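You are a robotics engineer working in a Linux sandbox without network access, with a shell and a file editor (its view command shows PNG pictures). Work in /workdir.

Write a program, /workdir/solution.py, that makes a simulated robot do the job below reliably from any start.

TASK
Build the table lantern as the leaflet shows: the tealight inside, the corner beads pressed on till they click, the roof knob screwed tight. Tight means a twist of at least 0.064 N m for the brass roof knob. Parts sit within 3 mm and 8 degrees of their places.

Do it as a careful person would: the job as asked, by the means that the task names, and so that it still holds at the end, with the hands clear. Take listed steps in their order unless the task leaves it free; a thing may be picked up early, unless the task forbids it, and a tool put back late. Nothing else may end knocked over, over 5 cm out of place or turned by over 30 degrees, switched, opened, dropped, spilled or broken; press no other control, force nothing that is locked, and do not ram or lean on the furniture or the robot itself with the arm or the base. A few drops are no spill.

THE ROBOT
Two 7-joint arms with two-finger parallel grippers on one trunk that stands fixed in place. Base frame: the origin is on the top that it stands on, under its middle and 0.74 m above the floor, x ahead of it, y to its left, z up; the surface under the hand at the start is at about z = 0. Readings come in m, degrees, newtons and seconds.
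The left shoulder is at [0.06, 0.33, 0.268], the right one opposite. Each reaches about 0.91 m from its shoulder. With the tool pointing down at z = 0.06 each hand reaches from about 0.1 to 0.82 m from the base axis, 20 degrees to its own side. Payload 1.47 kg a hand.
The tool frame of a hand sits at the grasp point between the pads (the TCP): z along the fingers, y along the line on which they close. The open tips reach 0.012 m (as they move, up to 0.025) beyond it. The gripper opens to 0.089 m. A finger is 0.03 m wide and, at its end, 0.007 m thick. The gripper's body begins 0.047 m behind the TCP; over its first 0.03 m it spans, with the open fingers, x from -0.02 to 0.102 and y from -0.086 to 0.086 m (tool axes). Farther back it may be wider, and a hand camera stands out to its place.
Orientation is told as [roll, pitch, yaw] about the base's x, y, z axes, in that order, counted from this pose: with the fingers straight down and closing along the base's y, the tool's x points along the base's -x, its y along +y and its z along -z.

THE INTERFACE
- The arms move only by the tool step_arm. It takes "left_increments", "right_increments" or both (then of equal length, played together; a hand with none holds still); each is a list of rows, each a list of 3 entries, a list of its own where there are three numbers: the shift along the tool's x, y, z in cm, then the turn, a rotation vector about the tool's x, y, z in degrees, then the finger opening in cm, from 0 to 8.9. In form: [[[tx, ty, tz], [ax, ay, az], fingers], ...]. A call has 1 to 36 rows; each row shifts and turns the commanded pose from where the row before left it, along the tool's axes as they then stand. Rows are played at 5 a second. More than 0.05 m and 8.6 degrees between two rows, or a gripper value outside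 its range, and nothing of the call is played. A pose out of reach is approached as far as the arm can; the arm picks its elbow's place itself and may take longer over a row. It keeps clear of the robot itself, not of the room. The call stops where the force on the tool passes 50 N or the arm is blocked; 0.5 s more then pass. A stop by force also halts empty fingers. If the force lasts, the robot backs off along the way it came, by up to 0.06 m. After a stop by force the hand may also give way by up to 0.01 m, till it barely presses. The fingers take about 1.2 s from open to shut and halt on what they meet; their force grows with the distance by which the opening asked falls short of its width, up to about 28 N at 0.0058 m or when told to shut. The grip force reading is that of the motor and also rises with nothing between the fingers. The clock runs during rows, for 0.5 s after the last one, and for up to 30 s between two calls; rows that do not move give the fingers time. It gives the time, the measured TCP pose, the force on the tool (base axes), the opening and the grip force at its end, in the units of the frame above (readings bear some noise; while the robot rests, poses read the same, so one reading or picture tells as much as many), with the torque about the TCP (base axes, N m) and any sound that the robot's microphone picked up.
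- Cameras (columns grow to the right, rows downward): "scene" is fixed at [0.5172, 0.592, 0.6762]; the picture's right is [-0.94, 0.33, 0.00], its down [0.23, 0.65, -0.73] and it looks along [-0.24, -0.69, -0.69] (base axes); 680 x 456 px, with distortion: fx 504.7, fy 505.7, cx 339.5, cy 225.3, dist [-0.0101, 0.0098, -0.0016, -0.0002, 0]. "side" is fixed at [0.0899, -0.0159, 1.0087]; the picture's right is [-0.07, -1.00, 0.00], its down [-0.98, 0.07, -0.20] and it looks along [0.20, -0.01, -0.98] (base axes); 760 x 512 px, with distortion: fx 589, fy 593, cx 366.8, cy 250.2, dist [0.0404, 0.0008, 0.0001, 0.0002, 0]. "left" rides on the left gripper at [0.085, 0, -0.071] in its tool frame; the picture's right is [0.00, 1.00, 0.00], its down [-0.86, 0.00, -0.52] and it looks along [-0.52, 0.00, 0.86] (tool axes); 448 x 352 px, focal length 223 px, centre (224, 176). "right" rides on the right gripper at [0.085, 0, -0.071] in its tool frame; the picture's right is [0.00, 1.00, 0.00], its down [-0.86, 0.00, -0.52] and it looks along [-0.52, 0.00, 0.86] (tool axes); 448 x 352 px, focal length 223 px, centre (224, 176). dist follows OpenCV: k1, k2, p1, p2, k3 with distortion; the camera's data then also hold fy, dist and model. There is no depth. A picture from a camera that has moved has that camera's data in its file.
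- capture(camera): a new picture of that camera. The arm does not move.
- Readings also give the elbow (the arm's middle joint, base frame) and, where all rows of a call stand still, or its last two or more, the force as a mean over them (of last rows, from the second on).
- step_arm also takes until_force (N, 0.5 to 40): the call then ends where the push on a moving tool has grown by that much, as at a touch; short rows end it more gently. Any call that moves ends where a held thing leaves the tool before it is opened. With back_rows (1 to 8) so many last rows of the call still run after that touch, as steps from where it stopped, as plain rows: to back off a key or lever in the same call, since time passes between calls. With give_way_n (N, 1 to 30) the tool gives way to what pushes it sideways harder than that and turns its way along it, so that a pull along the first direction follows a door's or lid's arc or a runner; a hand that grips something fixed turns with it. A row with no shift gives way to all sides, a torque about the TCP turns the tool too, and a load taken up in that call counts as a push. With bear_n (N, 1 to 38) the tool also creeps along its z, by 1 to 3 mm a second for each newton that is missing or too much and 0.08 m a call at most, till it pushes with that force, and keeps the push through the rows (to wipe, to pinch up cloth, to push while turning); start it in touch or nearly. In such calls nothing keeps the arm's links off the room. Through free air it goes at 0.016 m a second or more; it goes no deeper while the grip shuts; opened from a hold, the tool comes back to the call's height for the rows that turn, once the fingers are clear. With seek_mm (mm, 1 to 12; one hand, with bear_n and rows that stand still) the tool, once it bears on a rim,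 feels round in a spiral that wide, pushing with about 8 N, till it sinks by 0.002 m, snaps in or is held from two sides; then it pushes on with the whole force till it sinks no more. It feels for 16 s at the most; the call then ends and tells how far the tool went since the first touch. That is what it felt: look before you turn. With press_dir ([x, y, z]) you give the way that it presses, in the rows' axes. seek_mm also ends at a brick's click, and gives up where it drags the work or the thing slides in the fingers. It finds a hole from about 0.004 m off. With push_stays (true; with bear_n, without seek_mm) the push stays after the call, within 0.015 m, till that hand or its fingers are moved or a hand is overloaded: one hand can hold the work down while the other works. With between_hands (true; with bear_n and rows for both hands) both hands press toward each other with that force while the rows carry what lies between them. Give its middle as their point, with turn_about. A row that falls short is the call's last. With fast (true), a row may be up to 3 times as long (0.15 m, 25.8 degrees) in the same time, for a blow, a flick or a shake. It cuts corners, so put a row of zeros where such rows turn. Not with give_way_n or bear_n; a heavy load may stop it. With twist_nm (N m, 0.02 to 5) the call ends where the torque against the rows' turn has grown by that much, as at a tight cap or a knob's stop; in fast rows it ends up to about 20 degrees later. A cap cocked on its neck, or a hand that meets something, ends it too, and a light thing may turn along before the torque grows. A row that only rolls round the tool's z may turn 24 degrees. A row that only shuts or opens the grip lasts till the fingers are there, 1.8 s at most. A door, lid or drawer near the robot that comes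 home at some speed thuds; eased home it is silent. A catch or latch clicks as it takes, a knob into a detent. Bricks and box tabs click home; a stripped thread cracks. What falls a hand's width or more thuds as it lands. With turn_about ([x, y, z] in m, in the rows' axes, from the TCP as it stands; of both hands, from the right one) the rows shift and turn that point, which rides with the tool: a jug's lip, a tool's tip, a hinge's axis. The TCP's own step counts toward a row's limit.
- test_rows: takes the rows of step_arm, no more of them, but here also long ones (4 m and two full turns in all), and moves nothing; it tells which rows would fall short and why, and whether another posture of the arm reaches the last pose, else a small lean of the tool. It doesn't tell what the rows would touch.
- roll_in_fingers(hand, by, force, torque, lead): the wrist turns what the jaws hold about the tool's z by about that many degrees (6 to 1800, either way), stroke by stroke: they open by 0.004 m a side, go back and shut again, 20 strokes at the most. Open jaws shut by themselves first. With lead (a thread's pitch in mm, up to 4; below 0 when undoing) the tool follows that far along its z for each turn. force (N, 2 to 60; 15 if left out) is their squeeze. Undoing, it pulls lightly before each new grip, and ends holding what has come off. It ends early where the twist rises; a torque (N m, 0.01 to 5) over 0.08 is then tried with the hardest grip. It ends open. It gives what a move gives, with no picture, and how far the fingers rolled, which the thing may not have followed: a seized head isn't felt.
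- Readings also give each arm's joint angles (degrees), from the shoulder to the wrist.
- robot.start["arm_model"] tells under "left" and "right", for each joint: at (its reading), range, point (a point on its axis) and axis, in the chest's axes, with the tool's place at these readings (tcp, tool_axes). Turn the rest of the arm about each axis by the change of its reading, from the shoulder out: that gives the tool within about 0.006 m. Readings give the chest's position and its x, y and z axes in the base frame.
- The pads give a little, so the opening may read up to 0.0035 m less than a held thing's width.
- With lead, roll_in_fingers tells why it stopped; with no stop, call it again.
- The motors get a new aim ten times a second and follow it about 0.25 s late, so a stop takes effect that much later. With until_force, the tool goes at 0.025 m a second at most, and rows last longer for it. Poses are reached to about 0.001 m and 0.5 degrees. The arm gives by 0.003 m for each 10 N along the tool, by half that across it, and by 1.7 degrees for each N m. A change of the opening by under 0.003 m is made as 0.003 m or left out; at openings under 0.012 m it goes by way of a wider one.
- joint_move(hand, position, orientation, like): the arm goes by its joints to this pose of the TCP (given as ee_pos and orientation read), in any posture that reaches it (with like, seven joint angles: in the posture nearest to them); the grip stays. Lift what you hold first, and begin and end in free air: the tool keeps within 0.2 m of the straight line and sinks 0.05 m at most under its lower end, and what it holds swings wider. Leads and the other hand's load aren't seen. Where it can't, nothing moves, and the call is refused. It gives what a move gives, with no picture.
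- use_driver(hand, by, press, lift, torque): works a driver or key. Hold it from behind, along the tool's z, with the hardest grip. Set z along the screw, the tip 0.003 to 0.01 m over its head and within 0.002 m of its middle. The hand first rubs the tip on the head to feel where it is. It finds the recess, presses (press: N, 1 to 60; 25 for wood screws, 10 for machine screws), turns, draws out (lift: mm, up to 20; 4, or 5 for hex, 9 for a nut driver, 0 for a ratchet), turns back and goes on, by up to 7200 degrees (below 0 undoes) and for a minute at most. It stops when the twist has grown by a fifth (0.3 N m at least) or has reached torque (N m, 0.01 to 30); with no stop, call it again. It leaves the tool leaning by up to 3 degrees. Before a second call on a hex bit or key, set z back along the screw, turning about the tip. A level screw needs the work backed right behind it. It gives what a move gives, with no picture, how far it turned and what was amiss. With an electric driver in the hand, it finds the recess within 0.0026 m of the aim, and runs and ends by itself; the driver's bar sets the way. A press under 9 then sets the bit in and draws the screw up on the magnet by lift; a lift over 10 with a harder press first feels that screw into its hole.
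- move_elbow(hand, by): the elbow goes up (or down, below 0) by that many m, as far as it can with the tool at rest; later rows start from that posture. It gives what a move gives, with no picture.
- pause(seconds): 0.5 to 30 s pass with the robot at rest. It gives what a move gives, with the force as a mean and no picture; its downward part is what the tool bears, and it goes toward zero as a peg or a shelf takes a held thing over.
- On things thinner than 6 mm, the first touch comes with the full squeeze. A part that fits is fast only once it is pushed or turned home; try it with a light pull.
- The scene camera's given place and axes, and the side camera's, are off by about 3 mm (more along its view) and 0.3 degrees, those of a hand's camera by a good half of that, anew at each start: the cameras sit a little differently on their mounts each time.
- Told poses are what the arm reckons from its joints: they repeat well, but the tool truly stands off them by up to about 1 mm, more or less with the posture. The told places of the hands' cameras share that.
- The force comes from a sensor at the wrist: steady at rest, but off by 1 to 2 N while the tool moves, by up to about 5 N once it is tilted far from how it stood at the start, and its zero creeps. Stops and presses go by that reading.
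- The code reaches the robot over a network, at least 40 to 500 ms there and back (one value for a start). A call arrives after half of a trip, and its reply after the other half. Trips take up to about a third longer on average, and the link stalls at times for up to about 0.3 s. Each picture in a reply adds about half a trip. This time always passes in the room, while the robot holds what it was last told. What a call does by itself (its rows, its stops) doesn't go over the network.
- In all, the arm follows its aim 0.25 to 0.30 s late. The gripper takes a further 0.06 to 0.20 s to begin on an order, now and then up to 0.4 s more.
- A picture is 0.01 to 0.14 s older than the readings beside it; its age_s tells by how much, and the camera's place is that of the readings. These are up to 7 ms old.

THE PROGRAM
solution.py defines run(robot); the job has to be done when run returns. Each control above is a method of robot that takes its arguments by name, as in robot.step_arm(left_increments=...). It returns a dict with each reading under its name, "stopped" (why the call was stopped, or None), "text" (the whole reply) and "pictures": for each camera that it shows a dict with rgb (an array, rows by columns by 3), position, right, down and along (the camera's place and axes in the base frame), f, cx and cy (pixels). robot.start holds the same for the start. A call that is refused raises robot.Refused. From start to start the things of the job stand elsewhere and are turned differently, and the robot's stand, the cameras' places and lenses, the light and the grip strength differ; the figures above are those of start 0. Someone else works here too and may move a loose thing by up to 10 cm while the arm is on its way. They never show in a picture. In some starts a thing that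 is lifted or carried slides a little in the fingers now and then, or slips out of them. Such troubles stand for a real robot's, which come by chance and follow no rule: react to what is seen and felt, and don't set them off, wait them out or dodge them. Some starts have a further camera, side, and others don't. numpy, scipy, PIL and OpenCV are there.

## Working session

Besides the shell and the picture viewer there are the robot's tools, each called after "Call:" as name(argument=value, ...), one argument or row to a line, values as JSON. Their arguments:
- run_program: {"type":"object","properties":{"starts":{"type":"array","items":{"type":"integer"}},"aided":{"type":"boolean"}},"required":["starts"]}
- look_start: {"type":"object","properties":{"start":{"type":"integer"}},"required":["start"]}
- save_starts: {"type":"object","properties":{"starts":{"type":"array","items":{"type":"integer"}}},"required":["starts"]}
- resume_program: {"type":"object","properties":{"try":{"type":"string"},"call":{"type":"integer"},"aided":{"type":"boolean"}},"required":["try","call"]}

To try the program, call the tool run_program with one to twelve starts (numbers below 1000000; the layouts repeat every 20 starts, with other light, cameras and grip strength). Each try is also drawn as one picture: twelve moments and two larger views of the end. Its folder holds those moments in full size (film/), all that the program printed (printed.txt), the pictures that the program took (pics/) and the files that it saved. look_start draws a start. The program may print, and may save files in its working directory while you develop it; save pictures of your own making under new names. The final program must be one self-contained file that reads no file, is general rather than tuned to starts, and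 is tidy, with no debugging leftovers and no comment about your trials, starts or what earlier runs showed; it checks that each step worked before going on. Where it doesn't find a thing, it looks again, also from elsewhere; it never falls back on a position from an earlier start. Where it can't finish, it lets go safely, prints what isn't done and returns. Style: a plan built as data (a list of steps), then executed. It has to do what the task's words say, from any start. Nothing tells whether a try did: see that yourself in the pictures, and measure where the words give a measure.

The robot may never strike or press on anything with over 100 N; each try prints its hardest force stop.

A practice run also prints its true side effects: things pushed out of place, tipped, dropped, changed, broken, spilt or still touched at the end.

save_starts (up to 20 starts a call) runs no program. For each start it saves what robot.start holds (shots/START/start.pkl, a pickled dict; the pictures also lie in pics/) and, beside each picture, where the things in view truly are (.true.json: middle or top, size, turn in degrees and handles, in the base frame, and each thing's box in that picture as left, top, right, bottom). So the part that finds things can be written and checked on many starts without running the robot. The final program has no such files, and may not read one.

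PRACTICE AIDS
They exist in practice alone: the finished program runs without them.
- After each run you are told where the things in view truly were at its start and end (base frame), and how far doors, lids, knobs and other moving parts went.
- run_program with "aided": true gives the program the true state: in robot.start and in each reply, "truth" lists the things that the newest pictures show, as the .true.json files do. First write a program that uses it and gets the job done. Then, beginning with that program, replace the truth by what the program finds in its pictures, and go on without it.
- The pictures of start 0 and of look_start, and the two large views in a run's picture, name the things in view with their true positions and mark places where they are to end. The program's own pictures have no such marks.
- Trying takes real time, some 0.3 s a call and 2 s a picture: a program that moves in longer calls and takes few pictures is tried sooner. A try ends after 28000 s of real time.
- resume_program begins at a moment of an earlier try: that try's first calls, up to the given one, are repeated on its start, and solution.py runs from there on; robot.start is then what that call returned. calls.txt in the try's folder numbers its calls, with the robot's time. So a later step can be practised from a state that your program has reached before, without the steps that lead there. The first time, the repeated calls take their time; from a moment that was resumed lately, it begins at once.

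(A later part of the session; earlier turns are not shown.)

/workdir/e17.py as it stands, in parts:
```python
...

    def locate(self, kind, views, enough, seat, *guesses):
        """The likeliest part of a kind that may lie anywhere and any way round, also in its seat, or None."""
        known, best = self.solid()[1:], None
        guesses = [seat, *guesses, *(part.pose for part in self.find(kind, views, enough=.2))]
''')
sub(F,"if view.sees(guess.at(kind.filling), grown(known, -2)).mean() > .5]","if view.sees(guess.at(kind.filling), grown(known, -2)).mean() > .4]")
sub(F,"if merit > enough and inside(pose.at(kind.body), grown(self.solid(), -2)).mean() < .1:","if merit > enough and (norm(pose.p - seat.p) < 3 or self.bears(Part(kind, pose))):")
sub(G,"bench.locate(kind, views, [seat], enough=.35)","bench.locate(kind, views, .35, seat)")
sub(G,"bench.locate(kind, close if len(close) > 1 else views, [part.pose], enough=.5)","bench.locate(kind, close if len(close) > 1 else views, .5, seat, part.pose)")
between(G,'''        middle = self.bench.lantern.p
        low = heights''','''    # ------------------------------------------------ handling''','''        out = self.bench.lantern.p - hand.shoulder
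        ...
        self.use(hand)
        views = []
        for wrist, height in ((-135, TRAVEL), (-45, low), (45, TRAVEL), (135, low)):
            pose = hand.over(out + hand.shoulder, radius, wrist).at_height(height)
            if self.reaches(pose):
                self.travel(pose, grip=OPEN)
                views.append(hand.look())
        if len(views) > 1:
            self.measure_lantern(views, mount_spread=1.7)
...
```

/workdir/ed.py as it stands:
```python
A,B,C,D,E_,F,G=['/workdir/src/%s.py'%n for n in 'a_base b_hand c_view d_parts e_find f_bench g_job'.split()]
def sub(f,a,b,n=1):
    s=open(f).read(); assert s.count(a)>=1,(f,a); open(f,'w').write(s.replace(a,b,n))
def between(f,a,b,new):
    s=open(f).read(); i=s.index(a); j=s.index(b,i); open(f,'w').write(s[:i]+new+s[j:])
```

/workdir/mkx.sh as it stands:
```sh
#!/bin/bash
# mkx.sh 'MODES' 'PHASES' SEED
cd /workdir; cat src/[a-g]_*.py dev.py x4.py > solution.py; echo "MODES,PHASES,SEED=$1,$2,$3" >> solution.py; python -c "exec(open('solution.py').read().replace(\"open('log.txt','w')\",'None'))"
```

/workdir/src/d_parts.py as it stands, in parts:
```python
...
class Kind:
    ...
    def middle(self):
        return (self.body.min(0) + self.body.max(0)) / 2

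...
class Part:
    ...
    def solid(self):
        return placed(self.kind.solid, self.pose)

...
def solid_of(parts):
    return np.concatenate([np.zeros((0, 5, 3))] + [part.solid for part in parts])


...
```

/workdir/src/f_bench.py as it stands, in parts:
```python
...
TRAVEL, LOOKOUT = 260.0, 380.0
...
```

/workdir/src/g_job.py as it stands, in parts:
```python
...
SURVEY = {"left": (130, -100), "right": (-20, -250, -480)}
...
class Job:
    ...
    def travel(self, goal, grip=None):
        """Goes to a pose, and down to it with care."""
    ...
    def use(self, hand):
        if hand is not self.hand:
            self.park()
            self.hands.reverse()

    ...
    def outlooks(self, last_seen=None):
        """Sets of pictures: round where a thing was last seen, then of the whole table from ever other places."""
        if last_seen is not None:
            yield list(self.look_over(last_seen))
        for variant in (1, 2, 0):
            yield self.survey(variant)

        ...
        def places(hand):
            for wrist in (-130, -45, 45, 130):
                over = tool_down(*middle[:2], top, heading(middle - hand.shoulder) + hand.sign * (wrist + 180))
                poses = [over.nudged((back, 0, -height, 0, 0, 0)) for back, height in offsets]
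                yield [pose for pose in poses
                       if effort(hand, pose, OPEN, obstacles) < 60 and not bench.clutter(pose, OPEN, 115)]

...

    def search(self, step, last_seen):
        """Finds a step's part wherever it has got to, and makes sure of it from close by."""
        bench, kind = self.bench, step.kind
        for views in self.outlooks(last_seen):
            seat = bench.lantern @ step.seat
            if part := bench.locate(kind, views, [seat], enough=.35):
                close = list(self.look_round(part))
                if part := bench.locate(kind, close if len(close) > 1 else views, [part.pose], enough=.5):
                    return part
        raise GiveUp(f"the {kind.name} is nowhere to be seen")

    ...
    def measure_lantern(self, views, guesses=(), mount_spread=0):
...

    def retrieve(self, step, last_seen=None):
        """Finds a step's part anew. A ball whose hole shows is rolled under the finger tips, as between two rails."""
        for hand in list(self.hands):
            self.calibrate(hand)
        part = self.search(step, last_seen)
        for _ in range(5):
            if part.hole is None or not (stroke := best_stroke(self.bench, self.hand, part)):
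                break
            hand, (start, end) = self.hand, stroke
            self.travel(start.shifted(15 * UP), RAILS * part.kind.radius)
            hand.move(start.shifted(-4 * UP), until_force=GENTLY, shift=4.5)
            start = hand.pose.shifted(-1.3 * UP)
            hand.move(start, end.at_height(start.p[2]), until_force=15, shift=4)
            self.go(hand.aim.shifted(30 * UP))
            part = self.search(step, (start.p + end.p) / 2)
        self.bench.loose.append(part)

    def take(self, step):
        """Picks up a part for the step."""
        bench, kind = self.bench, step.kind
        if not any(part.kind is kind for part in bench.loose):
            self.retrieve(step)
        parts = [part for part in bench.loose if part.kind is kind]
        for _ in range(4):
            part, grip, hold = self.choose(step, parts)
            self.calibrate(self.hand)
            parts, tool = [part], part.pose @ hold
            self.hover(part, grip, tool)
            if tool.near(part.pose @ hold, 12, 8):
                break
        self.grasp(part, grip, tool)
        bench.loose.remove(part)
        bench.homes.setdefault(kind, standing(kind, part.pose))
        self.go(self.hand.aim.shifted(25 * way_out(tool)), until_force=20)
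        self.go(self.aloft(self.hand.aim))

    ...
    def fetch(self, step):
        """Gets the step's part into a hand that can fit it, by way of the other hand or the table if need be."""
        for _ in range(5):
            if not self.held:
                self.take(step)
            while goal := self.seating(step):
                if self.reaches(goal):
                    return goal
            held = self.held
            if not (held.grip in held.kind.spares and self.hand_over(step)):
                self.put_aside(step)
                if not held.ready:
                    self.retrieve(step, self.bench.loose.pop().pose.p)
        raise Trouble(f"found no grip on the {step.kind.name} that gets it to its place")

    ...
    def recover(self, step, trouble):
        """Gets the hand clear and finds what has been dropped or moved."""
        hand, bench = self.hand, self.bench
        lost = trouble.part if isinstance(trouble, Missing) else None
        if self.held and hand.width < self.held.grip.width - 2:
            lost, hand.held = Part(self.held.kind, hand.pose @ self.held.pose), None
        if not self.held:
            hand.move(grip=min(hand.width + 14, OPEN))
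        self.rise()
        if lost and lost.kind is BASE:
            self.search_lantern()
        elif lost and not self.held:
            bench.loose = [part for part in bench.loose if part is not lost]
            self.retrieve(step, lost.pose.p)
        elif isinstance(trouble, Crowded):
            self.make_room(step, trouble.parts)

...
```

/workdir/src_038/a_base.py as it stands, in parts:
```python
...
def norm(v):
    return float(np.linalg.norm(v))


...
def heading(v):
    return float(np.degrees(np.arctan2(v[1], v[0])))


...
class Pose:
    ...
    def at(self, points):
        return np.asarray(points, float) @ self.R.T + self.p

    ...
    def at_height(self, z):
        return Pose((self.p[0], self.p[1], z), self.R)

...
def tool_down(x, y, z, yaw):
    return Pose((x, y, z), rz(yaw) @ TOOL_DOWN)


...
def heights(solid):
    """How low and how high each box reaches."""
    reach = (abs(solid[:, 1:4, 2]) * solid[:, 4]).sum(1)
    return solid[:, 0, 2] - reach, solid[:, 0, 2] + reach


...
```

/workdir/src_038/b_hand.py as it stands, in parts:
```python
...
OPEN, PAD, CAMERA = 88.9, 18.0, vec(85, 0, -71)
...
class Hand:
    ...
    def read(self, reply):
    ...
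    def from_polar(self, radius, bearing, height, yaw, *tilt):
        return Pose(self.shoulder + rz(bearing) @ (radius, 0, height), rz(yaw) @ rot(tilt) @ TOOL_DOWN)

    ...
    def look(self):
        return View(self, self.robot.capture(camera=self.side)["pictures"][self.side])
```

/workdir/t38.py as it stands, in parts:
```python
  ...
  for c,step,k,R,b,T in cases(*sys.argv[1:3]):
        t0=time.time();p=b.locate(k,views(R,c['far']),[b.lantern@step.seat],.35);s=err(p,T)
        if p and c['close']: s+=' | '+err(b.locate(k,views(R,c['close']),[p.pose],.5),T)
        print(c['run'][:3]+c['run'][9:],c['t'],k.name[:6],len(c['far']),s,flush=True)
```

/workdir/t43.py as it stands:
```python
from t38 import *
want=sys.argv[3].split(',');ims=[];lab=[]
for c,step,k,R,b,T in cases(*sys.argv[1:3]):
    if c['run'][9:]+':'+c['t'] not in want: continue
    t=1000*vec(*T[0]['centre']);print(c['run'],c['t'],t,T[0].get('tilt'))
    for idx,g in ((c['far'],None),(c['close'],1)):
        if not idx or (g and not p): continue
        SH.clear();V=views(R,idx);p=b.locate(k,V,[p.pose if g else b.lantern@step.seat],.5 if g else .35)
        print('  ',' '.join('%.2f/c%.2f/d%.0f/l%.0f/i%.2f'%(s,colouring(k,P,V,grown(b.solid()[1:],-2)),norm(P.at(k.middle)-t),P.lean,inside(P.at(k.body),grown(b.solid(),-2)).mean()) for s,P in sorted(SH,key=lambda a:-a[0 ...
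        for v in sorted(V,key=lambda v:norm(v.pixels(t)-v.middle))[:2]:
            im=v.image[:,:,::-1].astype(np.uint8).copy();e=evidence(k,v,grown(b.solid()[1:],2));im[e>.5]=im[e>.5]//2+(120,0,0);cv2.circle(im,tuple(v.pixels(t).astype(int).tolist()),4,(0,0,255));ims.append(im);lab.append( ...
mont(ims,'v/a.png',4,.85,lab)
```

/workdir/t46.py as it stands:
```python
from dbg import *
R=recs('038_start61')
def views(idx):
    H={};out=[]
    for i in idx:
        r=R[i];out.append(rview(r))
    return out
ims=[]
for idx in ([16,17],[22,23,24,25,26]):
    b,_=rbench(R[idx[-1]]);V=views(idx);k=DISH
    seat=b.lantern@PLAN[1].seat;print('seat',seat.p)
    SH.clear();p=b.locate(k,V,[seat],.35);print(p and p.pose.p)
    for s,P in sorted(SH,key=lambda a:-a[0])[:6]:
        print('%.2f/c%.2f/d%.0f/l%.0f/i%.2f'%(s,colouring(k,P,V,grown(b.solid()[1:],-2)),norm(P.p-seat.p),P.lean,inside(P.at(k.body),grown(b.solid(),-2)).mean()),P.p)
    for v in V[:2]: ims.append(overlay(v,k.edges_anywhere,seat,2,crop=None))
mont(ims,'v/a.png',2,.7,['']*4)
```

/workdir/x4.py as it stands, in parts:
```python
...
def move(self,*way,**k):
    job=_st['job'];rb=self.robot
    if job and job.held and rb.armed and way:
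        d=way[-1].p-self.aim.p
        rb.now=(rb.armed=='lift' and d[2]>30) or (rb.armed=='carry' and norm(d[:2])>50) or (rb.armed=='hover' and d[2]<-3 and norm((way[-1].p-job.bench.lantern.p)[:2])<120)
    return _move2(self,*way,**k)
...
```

```bash
cd /workdir && python - <<'EOF'
s=open('e17.py').read()
s=s[:s.index("between(G,")]+'''
sub(B,"""    def margin(self, pose):""","""    def over(self, place, height, wrist, radii=(220, 600)):
        \\"\\"\\"The tool pointing down over a place, or as near as is comfortable, with the last joint at an angle.\\"\\"\\"
        out = place - self.shoulder
        yaw = heading(out) + self.sign * (wrist + 180)
        return self.from_polar(np.clip(norm(out[:2]), *radii), heading(out), 0, yaw, 0, 0, 0).at_height(height)

    def margin(self, pose):""")
between(G,"    def survey(self","    def outlooks(",\'\'\'    def look_from(self, pose):
        """A picture from a pose, or from as near to it as the hand gets."""
        with contextlib.suppress(Trouble):
            self.travel(pose, OPEN)
        return self.hand.look()

    def survey(self, variant=0):
        """Pictures of the whole table; each variant is taken from other places."""
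        x, turn = ((320, 0), (230, 30), (400, -30))[variant]
        self.bench.views = []
        for hand in list(self.hands):
            self.use(hand)
            self.bench.views += [self.look_from(tool_down(x, y, LOOKOUT, (90 + turn) * hand.sign))
                                 for y in SURVEY[hand.side]]
        return self.bench.views

    def look_over(self, place):
        """Pictures of a place from high above, from two sides."""
        for wrist in (-60, 60):
            yield self.look_from(self.hand.over(place, 308, wrist))

\'\'\')
sub(G,"""over = tool_down(*middle[:2], top, heading(middle - hand.shoulder) + hand.sign * (wrist + 180))""","""over = hand.over(middle, top, wrist, radii=(0, np.inf))""")
sub(G,"""                self.travel(pose, OPEN)
                yield self.hand.look()
""","""                yield self.look_from(pose)
""")
between(G,"""        middle = self.bench.lantern.p
        low = heights""","""    # ------------------------------------------------ handling""","""        middle, low = self.bench.lantern.p, heights(solid_of(self.bench.built))[1].max() + 45
        if not hand.calibrated and norm(hand.over(middle, 0, 0).p - middle) < 120:
            self.use(hand)
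            views = [self.look_from(hand.over(middle, height, wrist))
                     for height, wrist in ((TRAVEL, -135), (low, -45), (TRAVEL, 45), (low, 135))]
            self.measure_lantern(views, mount_spread=1.7)
            hand.calibrated = True

""")
'''
open('e17.py','w').write(s)
EOF
python e17.py && python - <<'EOF'
from ed import *
sub(G,'''        self.bench.views = []
        for hand in list(self.hands):
            self.use(hand)
            self.bench.views += [self.look_from(tool_down(x, y, LOOKOUT, (90 + turn) * hand.sign))
                                 for y in SURVEY[hand.side]]
        return self.bench.views
''','''        views = []
        for hand in list(self.hands):
            self.use(hand)
            views += [self.look_from(tool_down(x, y, LOOKOUT, (90 + turn) * hand.sign)) for y in SURVEY[hand.side]]
        self.bench.views = views
        return views
''')
for f in ('t38.py',):
    s=open(f).read().replace("[b.lantern@step.seat],.35)",".35,b.lantern@step.seat)").replace("[p.pose],.5)",".5,b.lantern@step.seat,p.pose)");open(f,'w').write(s)
s=open('t43.py').read().replace("[p.pose if g else b.lantern@step.seat],.5 if g else .35)",".5 if g else .35,b.lantern@step.seat,*([p.pose] if g else []))");open('t43.py','w').write(s)
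s=open('t46.py').read().replace("[seat],.35",".35,seat").replace("([16,17],[22,23,24,25,26])","([16,17],[22,23,24,25,26],[12,13,14,15],[5,6,7,8])");open('t46.py','w').write(s)
s=open('x4.py').read().replace("job.bench.lantern.p)[:2])<120)","job.bench.lantern.p)[:2])<120 and (RNG.random()<.5 or k.get('shift')))");open('x4.py','w').write(s)
EOF
OMP_NUM_THREADS=1 python t46.py; (OMP_NUM_THREADS=1 timeout 550 python t38.py 035 post,frame,roof,bead,knob > o1.txt &  OMP_NUM_THREADS=1 timeout 550 python t38.py 036,037 post,panel > o2.txt; wait); paste o1.txt o2.txt | column -t -s$'\t' | head -70
```

```text
seat [330.53  36.08  13.94]
[331.17  34.42  13.41]
0.83/c0.99/d6/l0/i0.50 [330.84  35.55   8.19]
0.70/c0.99/d2/l0/i0.25 [331.17  34.42  13.41]
0.40/c0.99/d288/l0/i0.00 [140.41 -97.51 184.03]
0.38/c0.98/d267/l0/i0.00 [140.79 -34.13 188.25]
0.35/c0.99/d274/l0/i0.00 [149.55 -84.85 180.99]
0.33/c0.92/d331/l0/i0.00 [528.65 300.31   0.  ]
seat [330.53  36.08  13.94]
[328.34  35.18  13.54]
0.77/c1.00/d5/l0/i0.50 [329.26  36.86   9.54]
0.66/c1.00/d2/l0/i0.25 [328.34  35.18  13.54]
0.35/c1.00/d349/l0/i0.00 [ 33.71 -88.22 150.19]
0.33/c1.00/d354/l0/i0.00 [ 13.88 -79.22 122.21]
0.33/c0.98/d350/l0/i0.00 [ 25.39 -81.63 138.3 ]
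0.28/c1.00/d357/l0/i0.00 [  4.81 -77.12 107.67]
seat [330.52  35.72  14.07]
[330.61  36.07  13.11]
0.67/c1.00/d2/l0/i0.25 [330.63  36.06  12.24]
0.65/c1.00/d1/l0/i0.25 [330.61  36.07  13.11]
0.20/c0.75/d387/l0/i0.00 [564.3  344.37   0.  ]
0.14/c0.95/d75/l0/i0.00 [319.59  46.74  87.3 ]
0.14/c1.00/d65/l0/i0.00 [335.55  32.06  79.13]
0.13/c0.98/d78/l0/i0.00 [326.94  32.22  92.25]
seat [331.33  39.47  14.  ]
None
0.80/c1.00/d8/l0/i0.75 [329.77  36.13   7.07]
0.73/c1.00/d4/l0/i0.25 [329.98  36.39  11.79]
0.24/c0.94/d71/l0/i0.00 [346.04  47.61  82.49]
0.23/c0.95/d81/l0/i0.00 [335.08  40.18  94.96]
0.21/c0.99/d72/l0/i0.00 [342.7   30.26  84.78]
0.21/c0.96/d69/l0/i0.00 [309.04  42.96  79.31]Traceback (most recent call last):
  File "/workdir/t46.py", line 16, in <module>
    mont(ims,'v/a.png',2,.7,['']*4)
    ~~~~^^^^^^^^^^^^^^^^^^^^^^^^^^^
  File "/workdir/mont.py", line 10, in mont
    t=labels[k] if labels else (files[k][-22:] if isinstance(files[k],str) else str(k))
      ~~~~~~^^^
IndexError: list index out of range
bash: column: command not found
```

```bash
cd /workdir && python - <<'EOF'
from ed import *
sub(F,'''    def locate(self, kind, views, enough, seat, *guesses):
        """The likeliest part of a kind that may lie anywhere and any way round, also in its seat, or None."""
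        known, best = self.solid()[1:], None
        guesses = [seat, *guesses,''','''    def locate(self, kind, views, enough, seats, *guesses):
        """The likeliest part of a kind that may lie anywhere and any way round, or in one of the seats; or None."""
        known, best, seats = self.solid()[1:], None, [self.lantern @ seat for seat in seats]
        guesses = [*seats, *guesses,''')
sub(F,"(norm(pose.p - seat.p) < 3 or self.bears(Part(kind, pose)))","(any(norm(pose.p - seat.p) < 4 for seat in seats) or self.bears(Part(kind, pose)))")
sub(G,'''    def search(self, step, last_seen):
        """Finds a step's part wherever it has got to, and makes sure of it from close by."""
        bench, kind = self.bench, step.kind
        for views in self.outlooks(last_seen):
            seat = bench.lantern @ step.seat
''','''    def search(self, kind, last_seen, seats=()):
        """Finds a part wherever it has got to, and makes sure of it from close by."""
        bench = self.bench
        for views in self.outlooks(last_seen):
''')
sub(G,"views, .35, seat)","views, .35, seats)");sub(G,".5, seat, part.pose)",".5, seats, part.pose)")
sub(G,'''    def retrieve(self, step, last_seen=None):
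        """Finds a step's part anew.''','''    def retrieve(self, kind, last_seen=None, seats=()):
        """Finds a part anew.''')
sub(G,"self.search(step, last_seen)","self.search(kind, last_seen, seats)")
sub(G,"self.search(step, (start.p","self.search(kind, (start.p")
sub(G,"RAILS * part.kind.radius)\n            hand.move","RAILS * kind.radius)\n            hand.move")
sub(G,"self.retrieve(step)","self.retrieve(kind)")
sub(G,"self.retrieve(step, self.bench.loose.pop","self.retrieve(step.kind, self.bench.loose.pop")
sub(G,'''            bench.loose = [part for part in bench.loose if part is not lost]
            self.retrieve(step, lost.pose.p)
''','''            over_seat = lost not in bench.loose and norm((lost.pose.p - bench.lantern.at(step.seat.p))[:2]) < 30
            bench.loose = [part for part in bench.loose if part is not lost]
            self.retrieve(step.kind, lost.pose.p, [step.seat] * over_seat)
''')
s=open('t38.py').read().replace(".35,b.lantern@step.seat)",".35,[])").replace(".5,b.lantern@step.seat,",".5,[],");open('t38.py','w').write(s)
s=open('t43.py').read().replace("b.lantern@step.seat,","[],");open('t43.py','w').write(s)
EOF
paste o1.txt o2.txt | head -70; ./mkx.sh "['DISH TEALIGHT POST','post PANEL','post FRAME BEAD ROOF KNOB']" "['hover']" 1
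```

```text
0350 861 frame 2 d  1 lean   0/  0 | d  1 lean   0/  0	0360 160 post 2 d  9 lean  92/ 90 | d  2 lean  90/ 90
0351 210 post 2 d  1 lean   0/  0 | d  1 lean   0/  0	0360 291 post 2 d  7 lean  92/ 90 | d  1 lean  90/ 90
0351 345 post 2 d  8 lean  88/107 | d  3 lean  77/107	0360 400 post 2 d143 lean   0/105 | None
0351 478 post 2 d  7 lean  83/ 90 | d  5 lean  90/ 90	0360 465 post 5 d102 lean   0/  0 | None
0351 834 post 2 d  4 lean  81/102 | d  1 lean  78/102	0360 521 post 5 d100 lean   3/  0 | None
0352 503 post 2 d 12 lean  92/ 90 | d  1 lean  90/ 90	0360 580 post 5 d101 lean   0/  0 | None
0352 690 post 2 d  1 lean   0/  0 | d  2 lean   0/  0	0360 661 post 2 d  7 lean  86/ 90 | d  1 lean  90/ 90
0352 814 post 2 d  1 lean   0/  0 | d  2 lean   0/  0	0360 826 post 2 d  4 lean  76/ 74 | d  1 lean  75/ 74
0352 936 post 2 d  1 lean   0/  0 | d  1 lean   0/  0	0363 159 post 2 d  5 lean  91/ 98 | d  0 lean  82/ 98
0353 153 post 2 d 12 lean  90/ 98 | d  1 lean  83/ 98	0363 323 post 2 d  9 lean  90/ 90 | d  1 lean  90/ 90
0353 321 post 2 d  1 lean   0/  0 | d  1 lean   0/  0	0363 488 post 2 d 10 lean  90/ 90 | d  1 lean  90/ 90
0353 432 post 2 d  1 lean   0/  0 | d  1 lean   0/  0	0363 650 post 2 d  5 lean  95/ 90 | d  5 lean  90/ 90
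0353 537 post 2 d  8 lean  94/ 96 | d  1 lean  84/ 96	0371 354 blue p 2 d  4 lean  88/ 83 | d  0 lean  83/ 83
0354 350 frame 2 d  1 lean   8/  8 | d  1 lean   8/  8	0371 464 blue p 2 d  3 lean  92/ 90 | d  1 lean  90/ 90
0354 470 bead 2 d  2 lean   0/ 92 | d  2 lean   0/ 92	0371 646 green  2 d  5 lean  86/ 85 | d  2 lean  86/ 85
0354 595 bead 2 d103 lean   0/  0 | None	0371 812 yellow 2 d  2 lean   4/  6 | d  1 lean   5/  6
0354 653 bead 5 d104 lean   0/  0 | None	0371 889 yellow 2 d  2 lean  90/ 90 | d  1 lean  90/ 90
0354 723 bead 5 d101 lean   0/  0 | None	0371 988 yellow 2 d  2 lean  91/ 90 | d  1 lean  90/ 90
0354 790 bead 5 d103 lean   0/  0 | None	0371 1073 yellow 2 d  3 lean  87/ 90 | d  1 lean  90/ 90
0354 875 bead 2 d  1 lean   0/ 92 | d  1 lean   0/ 92	0371 1143 yellow 5 d  4 lean  87/ 90 | d  2 lean  90/ 90
0354 949 bead 2 d  1 lean   0/  0 | d  1 lean   0/  0	0371 1230 yellow 2 d  3 lean  82/ 82 | d  2 lean  82/ 82
0354 1157 bead 2 d  1 lean   0/147 | d  2 lean   0/147	0371 1406 red pa 2 d  2 lean  92/ 92 | d  1 lean  92/ 92
0354 1316 bead 2 d  0 lean   0/147 | d  1 lean   0/147	0372 360 blue p 2 d  2 lean   0/  3 | d  1 lean   3/  3
0354 1394 bead 2 d  0 lean   0/  0 | d  0 lean   0/  0	0372 434 blue p 2 d  3 lean  90/ 90 | d  1 lean  90/ 90
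0354 1519 roof 2 d  1 lean   0/  0 | d  1 lean   0/  0	0372 569 green  2 d  3 lean 101/105 | d  2 lean 105/105
0354 1628 knob 2 ? [ 329. -673.    9.] | ? [ 328. -673.    9.]	0372 748 yellow 2 d  1 lean  90/ 90 | d  1 lean  90/ 90
0355 116 post 2 d  1 lean   0/  0 | d  1 lean   0/  0	0372 826 yellow 2 d  2 lean  89/ 90 | d  0 lean  90/ 90
0355 418 frame 2 d 26 lean  17/ 10 | None	0372 902 yellow 5 d  1 lean  91/ 90 | d  1 lean  89/ 90
0355 544 bead 2 d  3 lean   0/ 85 | d  1 lean   0/ 85	0372 992 yellow 2 d  1 lean  90/ 90 | d  1 lean  90/ 90
0355 693 bead 2 d  1 lean   0/ 92 | d  1 lean   0/ 92	0372 1181 red pa 2 d  2 lean  90/ 90 | d  0 lean  90/ 90
0355 774 bead 2 d  0 lean   0/  0 | d  0 lean   0/  0	0374 258 post 2 d  9 lean  91/ 90 | d  1 lean  90/ 90
0355 911 bead 2 d  3 lean   0/ 92 | d  1 lean   0/ 92	0374 582 blue p 2 d  1 lean  89/ 90 | d  1 lean  90/ 90
0355 1058 bead 2 d  1 lean   0/ 92 | d  1 lean   0/ 92	0374 808 green  2 d  1 lean  68/ 66 | d  2 lean  67/ 66
0355 1139 bead 2 d  1 lean   0/  0 | d  1 lean   0/  0	0374 892 green  2 d  2 lean  90/ 90
0355 1290 bead 2 d230 lean   0/  0 | d230 lean   0/  0	0374 920 green  5 d  3 lean  90/ 90 | d  1 lean  90/ 90
0355 1375 bead 2 d225 lean   0/  0 | d225 lean   0/  0	0374 988 green  5 None
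0355 1513 bead 2 d  1 lean   0/ 85 | d  2 lean   0/ 85	0374 1048 green  5 d  4 lean  90/ 90 | d  1 lean  89/ 90
0355 1710 bead 5 d  3 lean   0/ 92 | d  2 lean   0/ 92	0374 1118 yellow 2 d  2 lean   6/  6 | d  1 lean   6/  6
0355 1804 bead 2 d  1 lean   0/147 | d  2 lean   0/147	0374 1186 yellow 2 d  2 lean  90/ 90 | d  2 lean  90/ 90
0355 1904 bead 2 d  1 lean   0/135 | d  1 lean   0/135	0374 1355 yellow 2 d  2 lean  79/ 79 | d  1 lean  79/ 79
0355 1995 bead 2 d  1 lean   0/  0 | d  1 lean   0/  0	0374 1444 yellow 2 d  2 lean  91/ 90 | d  2 lean  89/ 90
0355 2138 roof 2 d  1 lean   0/  0 | d  1 lean   0/  0	0374 1532 yellow 2 d  1 lean  91/ 90 | d  1 lean  90/ 90
0355 2240 knob 2 ? [ 106. -159.    9.] | ? [ 106. -159.   10.]	0374 1599 yellow 5 d  2 lean  89/ 90
0355 2332 knob 2 ? [ 102. -112.    9.] | ? [ 103. -113.   11.]	0374 1631 yellow 5 d  3 lean  89/ 90
0355 2416 knob 2 ? [  79. -126.    9.] | ? [  79. -125.    9.]	0374 1667 yellow 5 d  3 lean  90/ 90
0356 1189 frame 2 d  0 lean   8/  8 | d  1 lean   8/  8	0374 1716 red pa 2 d  2 lean  79/ 76 | d  1 lean  76/ 76
0357 1216 frame 2 d  2 lean   0/  0 | d  1 lean   0/  0	0375 340 blue p 2 d  3 lean  92/ 90 | d  2 lean  90/ 90
0358 282 frame 2 d  1 lean   0/  0 | d  1 lean   0/  0	0375 487 green  2 d  3 lean  84/ 90 | d  1 lean  89/ 90
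0358 402 bead 2 d  1 lean   0/  0 | d  0 lean   0/  0	0375 555 green  5 d  5 lean  96/ 90
0358 544 bead 2 d219 lean   0/  0 | d219 lean   0/  0	0375 590 green  5 d  2 lean  93/ 90 | d  2 lean  90/ 90
0358 629 bead 2 d219 lean   0/  0 | d219 lean   0/  0	0375 673 green  2 d  2 lean  89/ 90 | d  2 lean  89/ 90
0358 713 bead 2 d219 lean   0/  0 | d218 lean   0/  0	0375 747 green  2 d  2 lean  88/ 90 | d  1 lean  90/ 90
0358 797 bead 2 d219 lean   0/  0 | d219 lean   0/  0	0375 830 green  2 d  3 lean 101/103 | d  1 lean 104/103
0358 880 bead 2 d219 lean   0/  0 | d218 lean   0/  0	0375 994 yellow 2 d  2 lean   4/  6 | d  3 lean   5/  6
0358 964 bead 2 d219 lean   0/  0 | d219 lean   0/  0	0375 1067 yellow 2 d 76 lean   0/ 90 | d  1 lean  90/ 90
0358 1082 bead 2 d219 lean   0/  0 | d219 lean   0/  0	0375 1131 yellow 5 d 76 lean   0/ 90
0358 1165 bead 2 d219 lean   0/  0 | d218 lean   0/  0	0375 1164 yellow 5 d  2 lean  88/ 90 | d  1 lean  89/ 90
0358 1248 bead 2 d218 lean   0/  0 | d219 lean   0/  0	0375 1279 yellow 2 d  4 lean 102/103 | d  1 lean 103/103
0358 1330 bead 2 d219 lean   0/  0 | d219 lean   0/  0	0375 1367 yellow 2 d 67 lean 144/ 92
0358 1414 bead 2 d219 lean   0/  0 | d219 lean   0/  0	0375 1401 yellow 5 d  1 lean  94/ 92 | d  1 lean  93/ 92
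0358 1496 bead 2 d219 lean   0/  0 | d219 lean   0/  0	0375 1463 yellow 5 d 47 lean   8/ 92
0358 1579 bead 2 d219 lean   0/  0 | d219 lean   0/  0	0375 1502 yellow 5 d  1 lean  92/ 92
0358 1696 bead 2 d219 lean   0/  0 | d218 lean   0/  0	0375 1543 red pa 2 d506 lean   0/  6 | None
0358 1780 bead 2 d219 lean   0/  0 | d219 lean   0/  0	0375 1616 red pa 5 None
0358 1862 bead 2 d219 lean   0/  0 | d219 lean   0/  0	0375 1650 red pa 5 d  2 lean   6/  6 | d  1 lean   7/  6
0358 1945 bead 2 d219 lean   0/  0 | d219 lean   0/  0	0375 1729 red pa 2 d  1 lean 118/ 33 | d  1 lean  33/ 33
0358 2028 bead 2 d219 lean   0/  0 | d219 lean   0/  0	0376 324 blue p 2 d  3 lean  66/ 67 | d  1 lean  67/ 67
0358 2111 bead 2 d219 lean   0/  0 | d218 lean   0/  0	0376 421 blue p 2 d  2 lean  89/ 90 | d  1 lean  91/ 90
0358 2194 bead 2 d219 lean   0/  0 | d218 lean   0/  0	0376 578 green  2 d  3 lean  88/ 88
0358 2310 roof 2 d  2 lean   0/  0 | d  1 lean   0/  0	0376 607 green  5 d  3 lean  89/ 88 | d  2 lean  88/ 88
```

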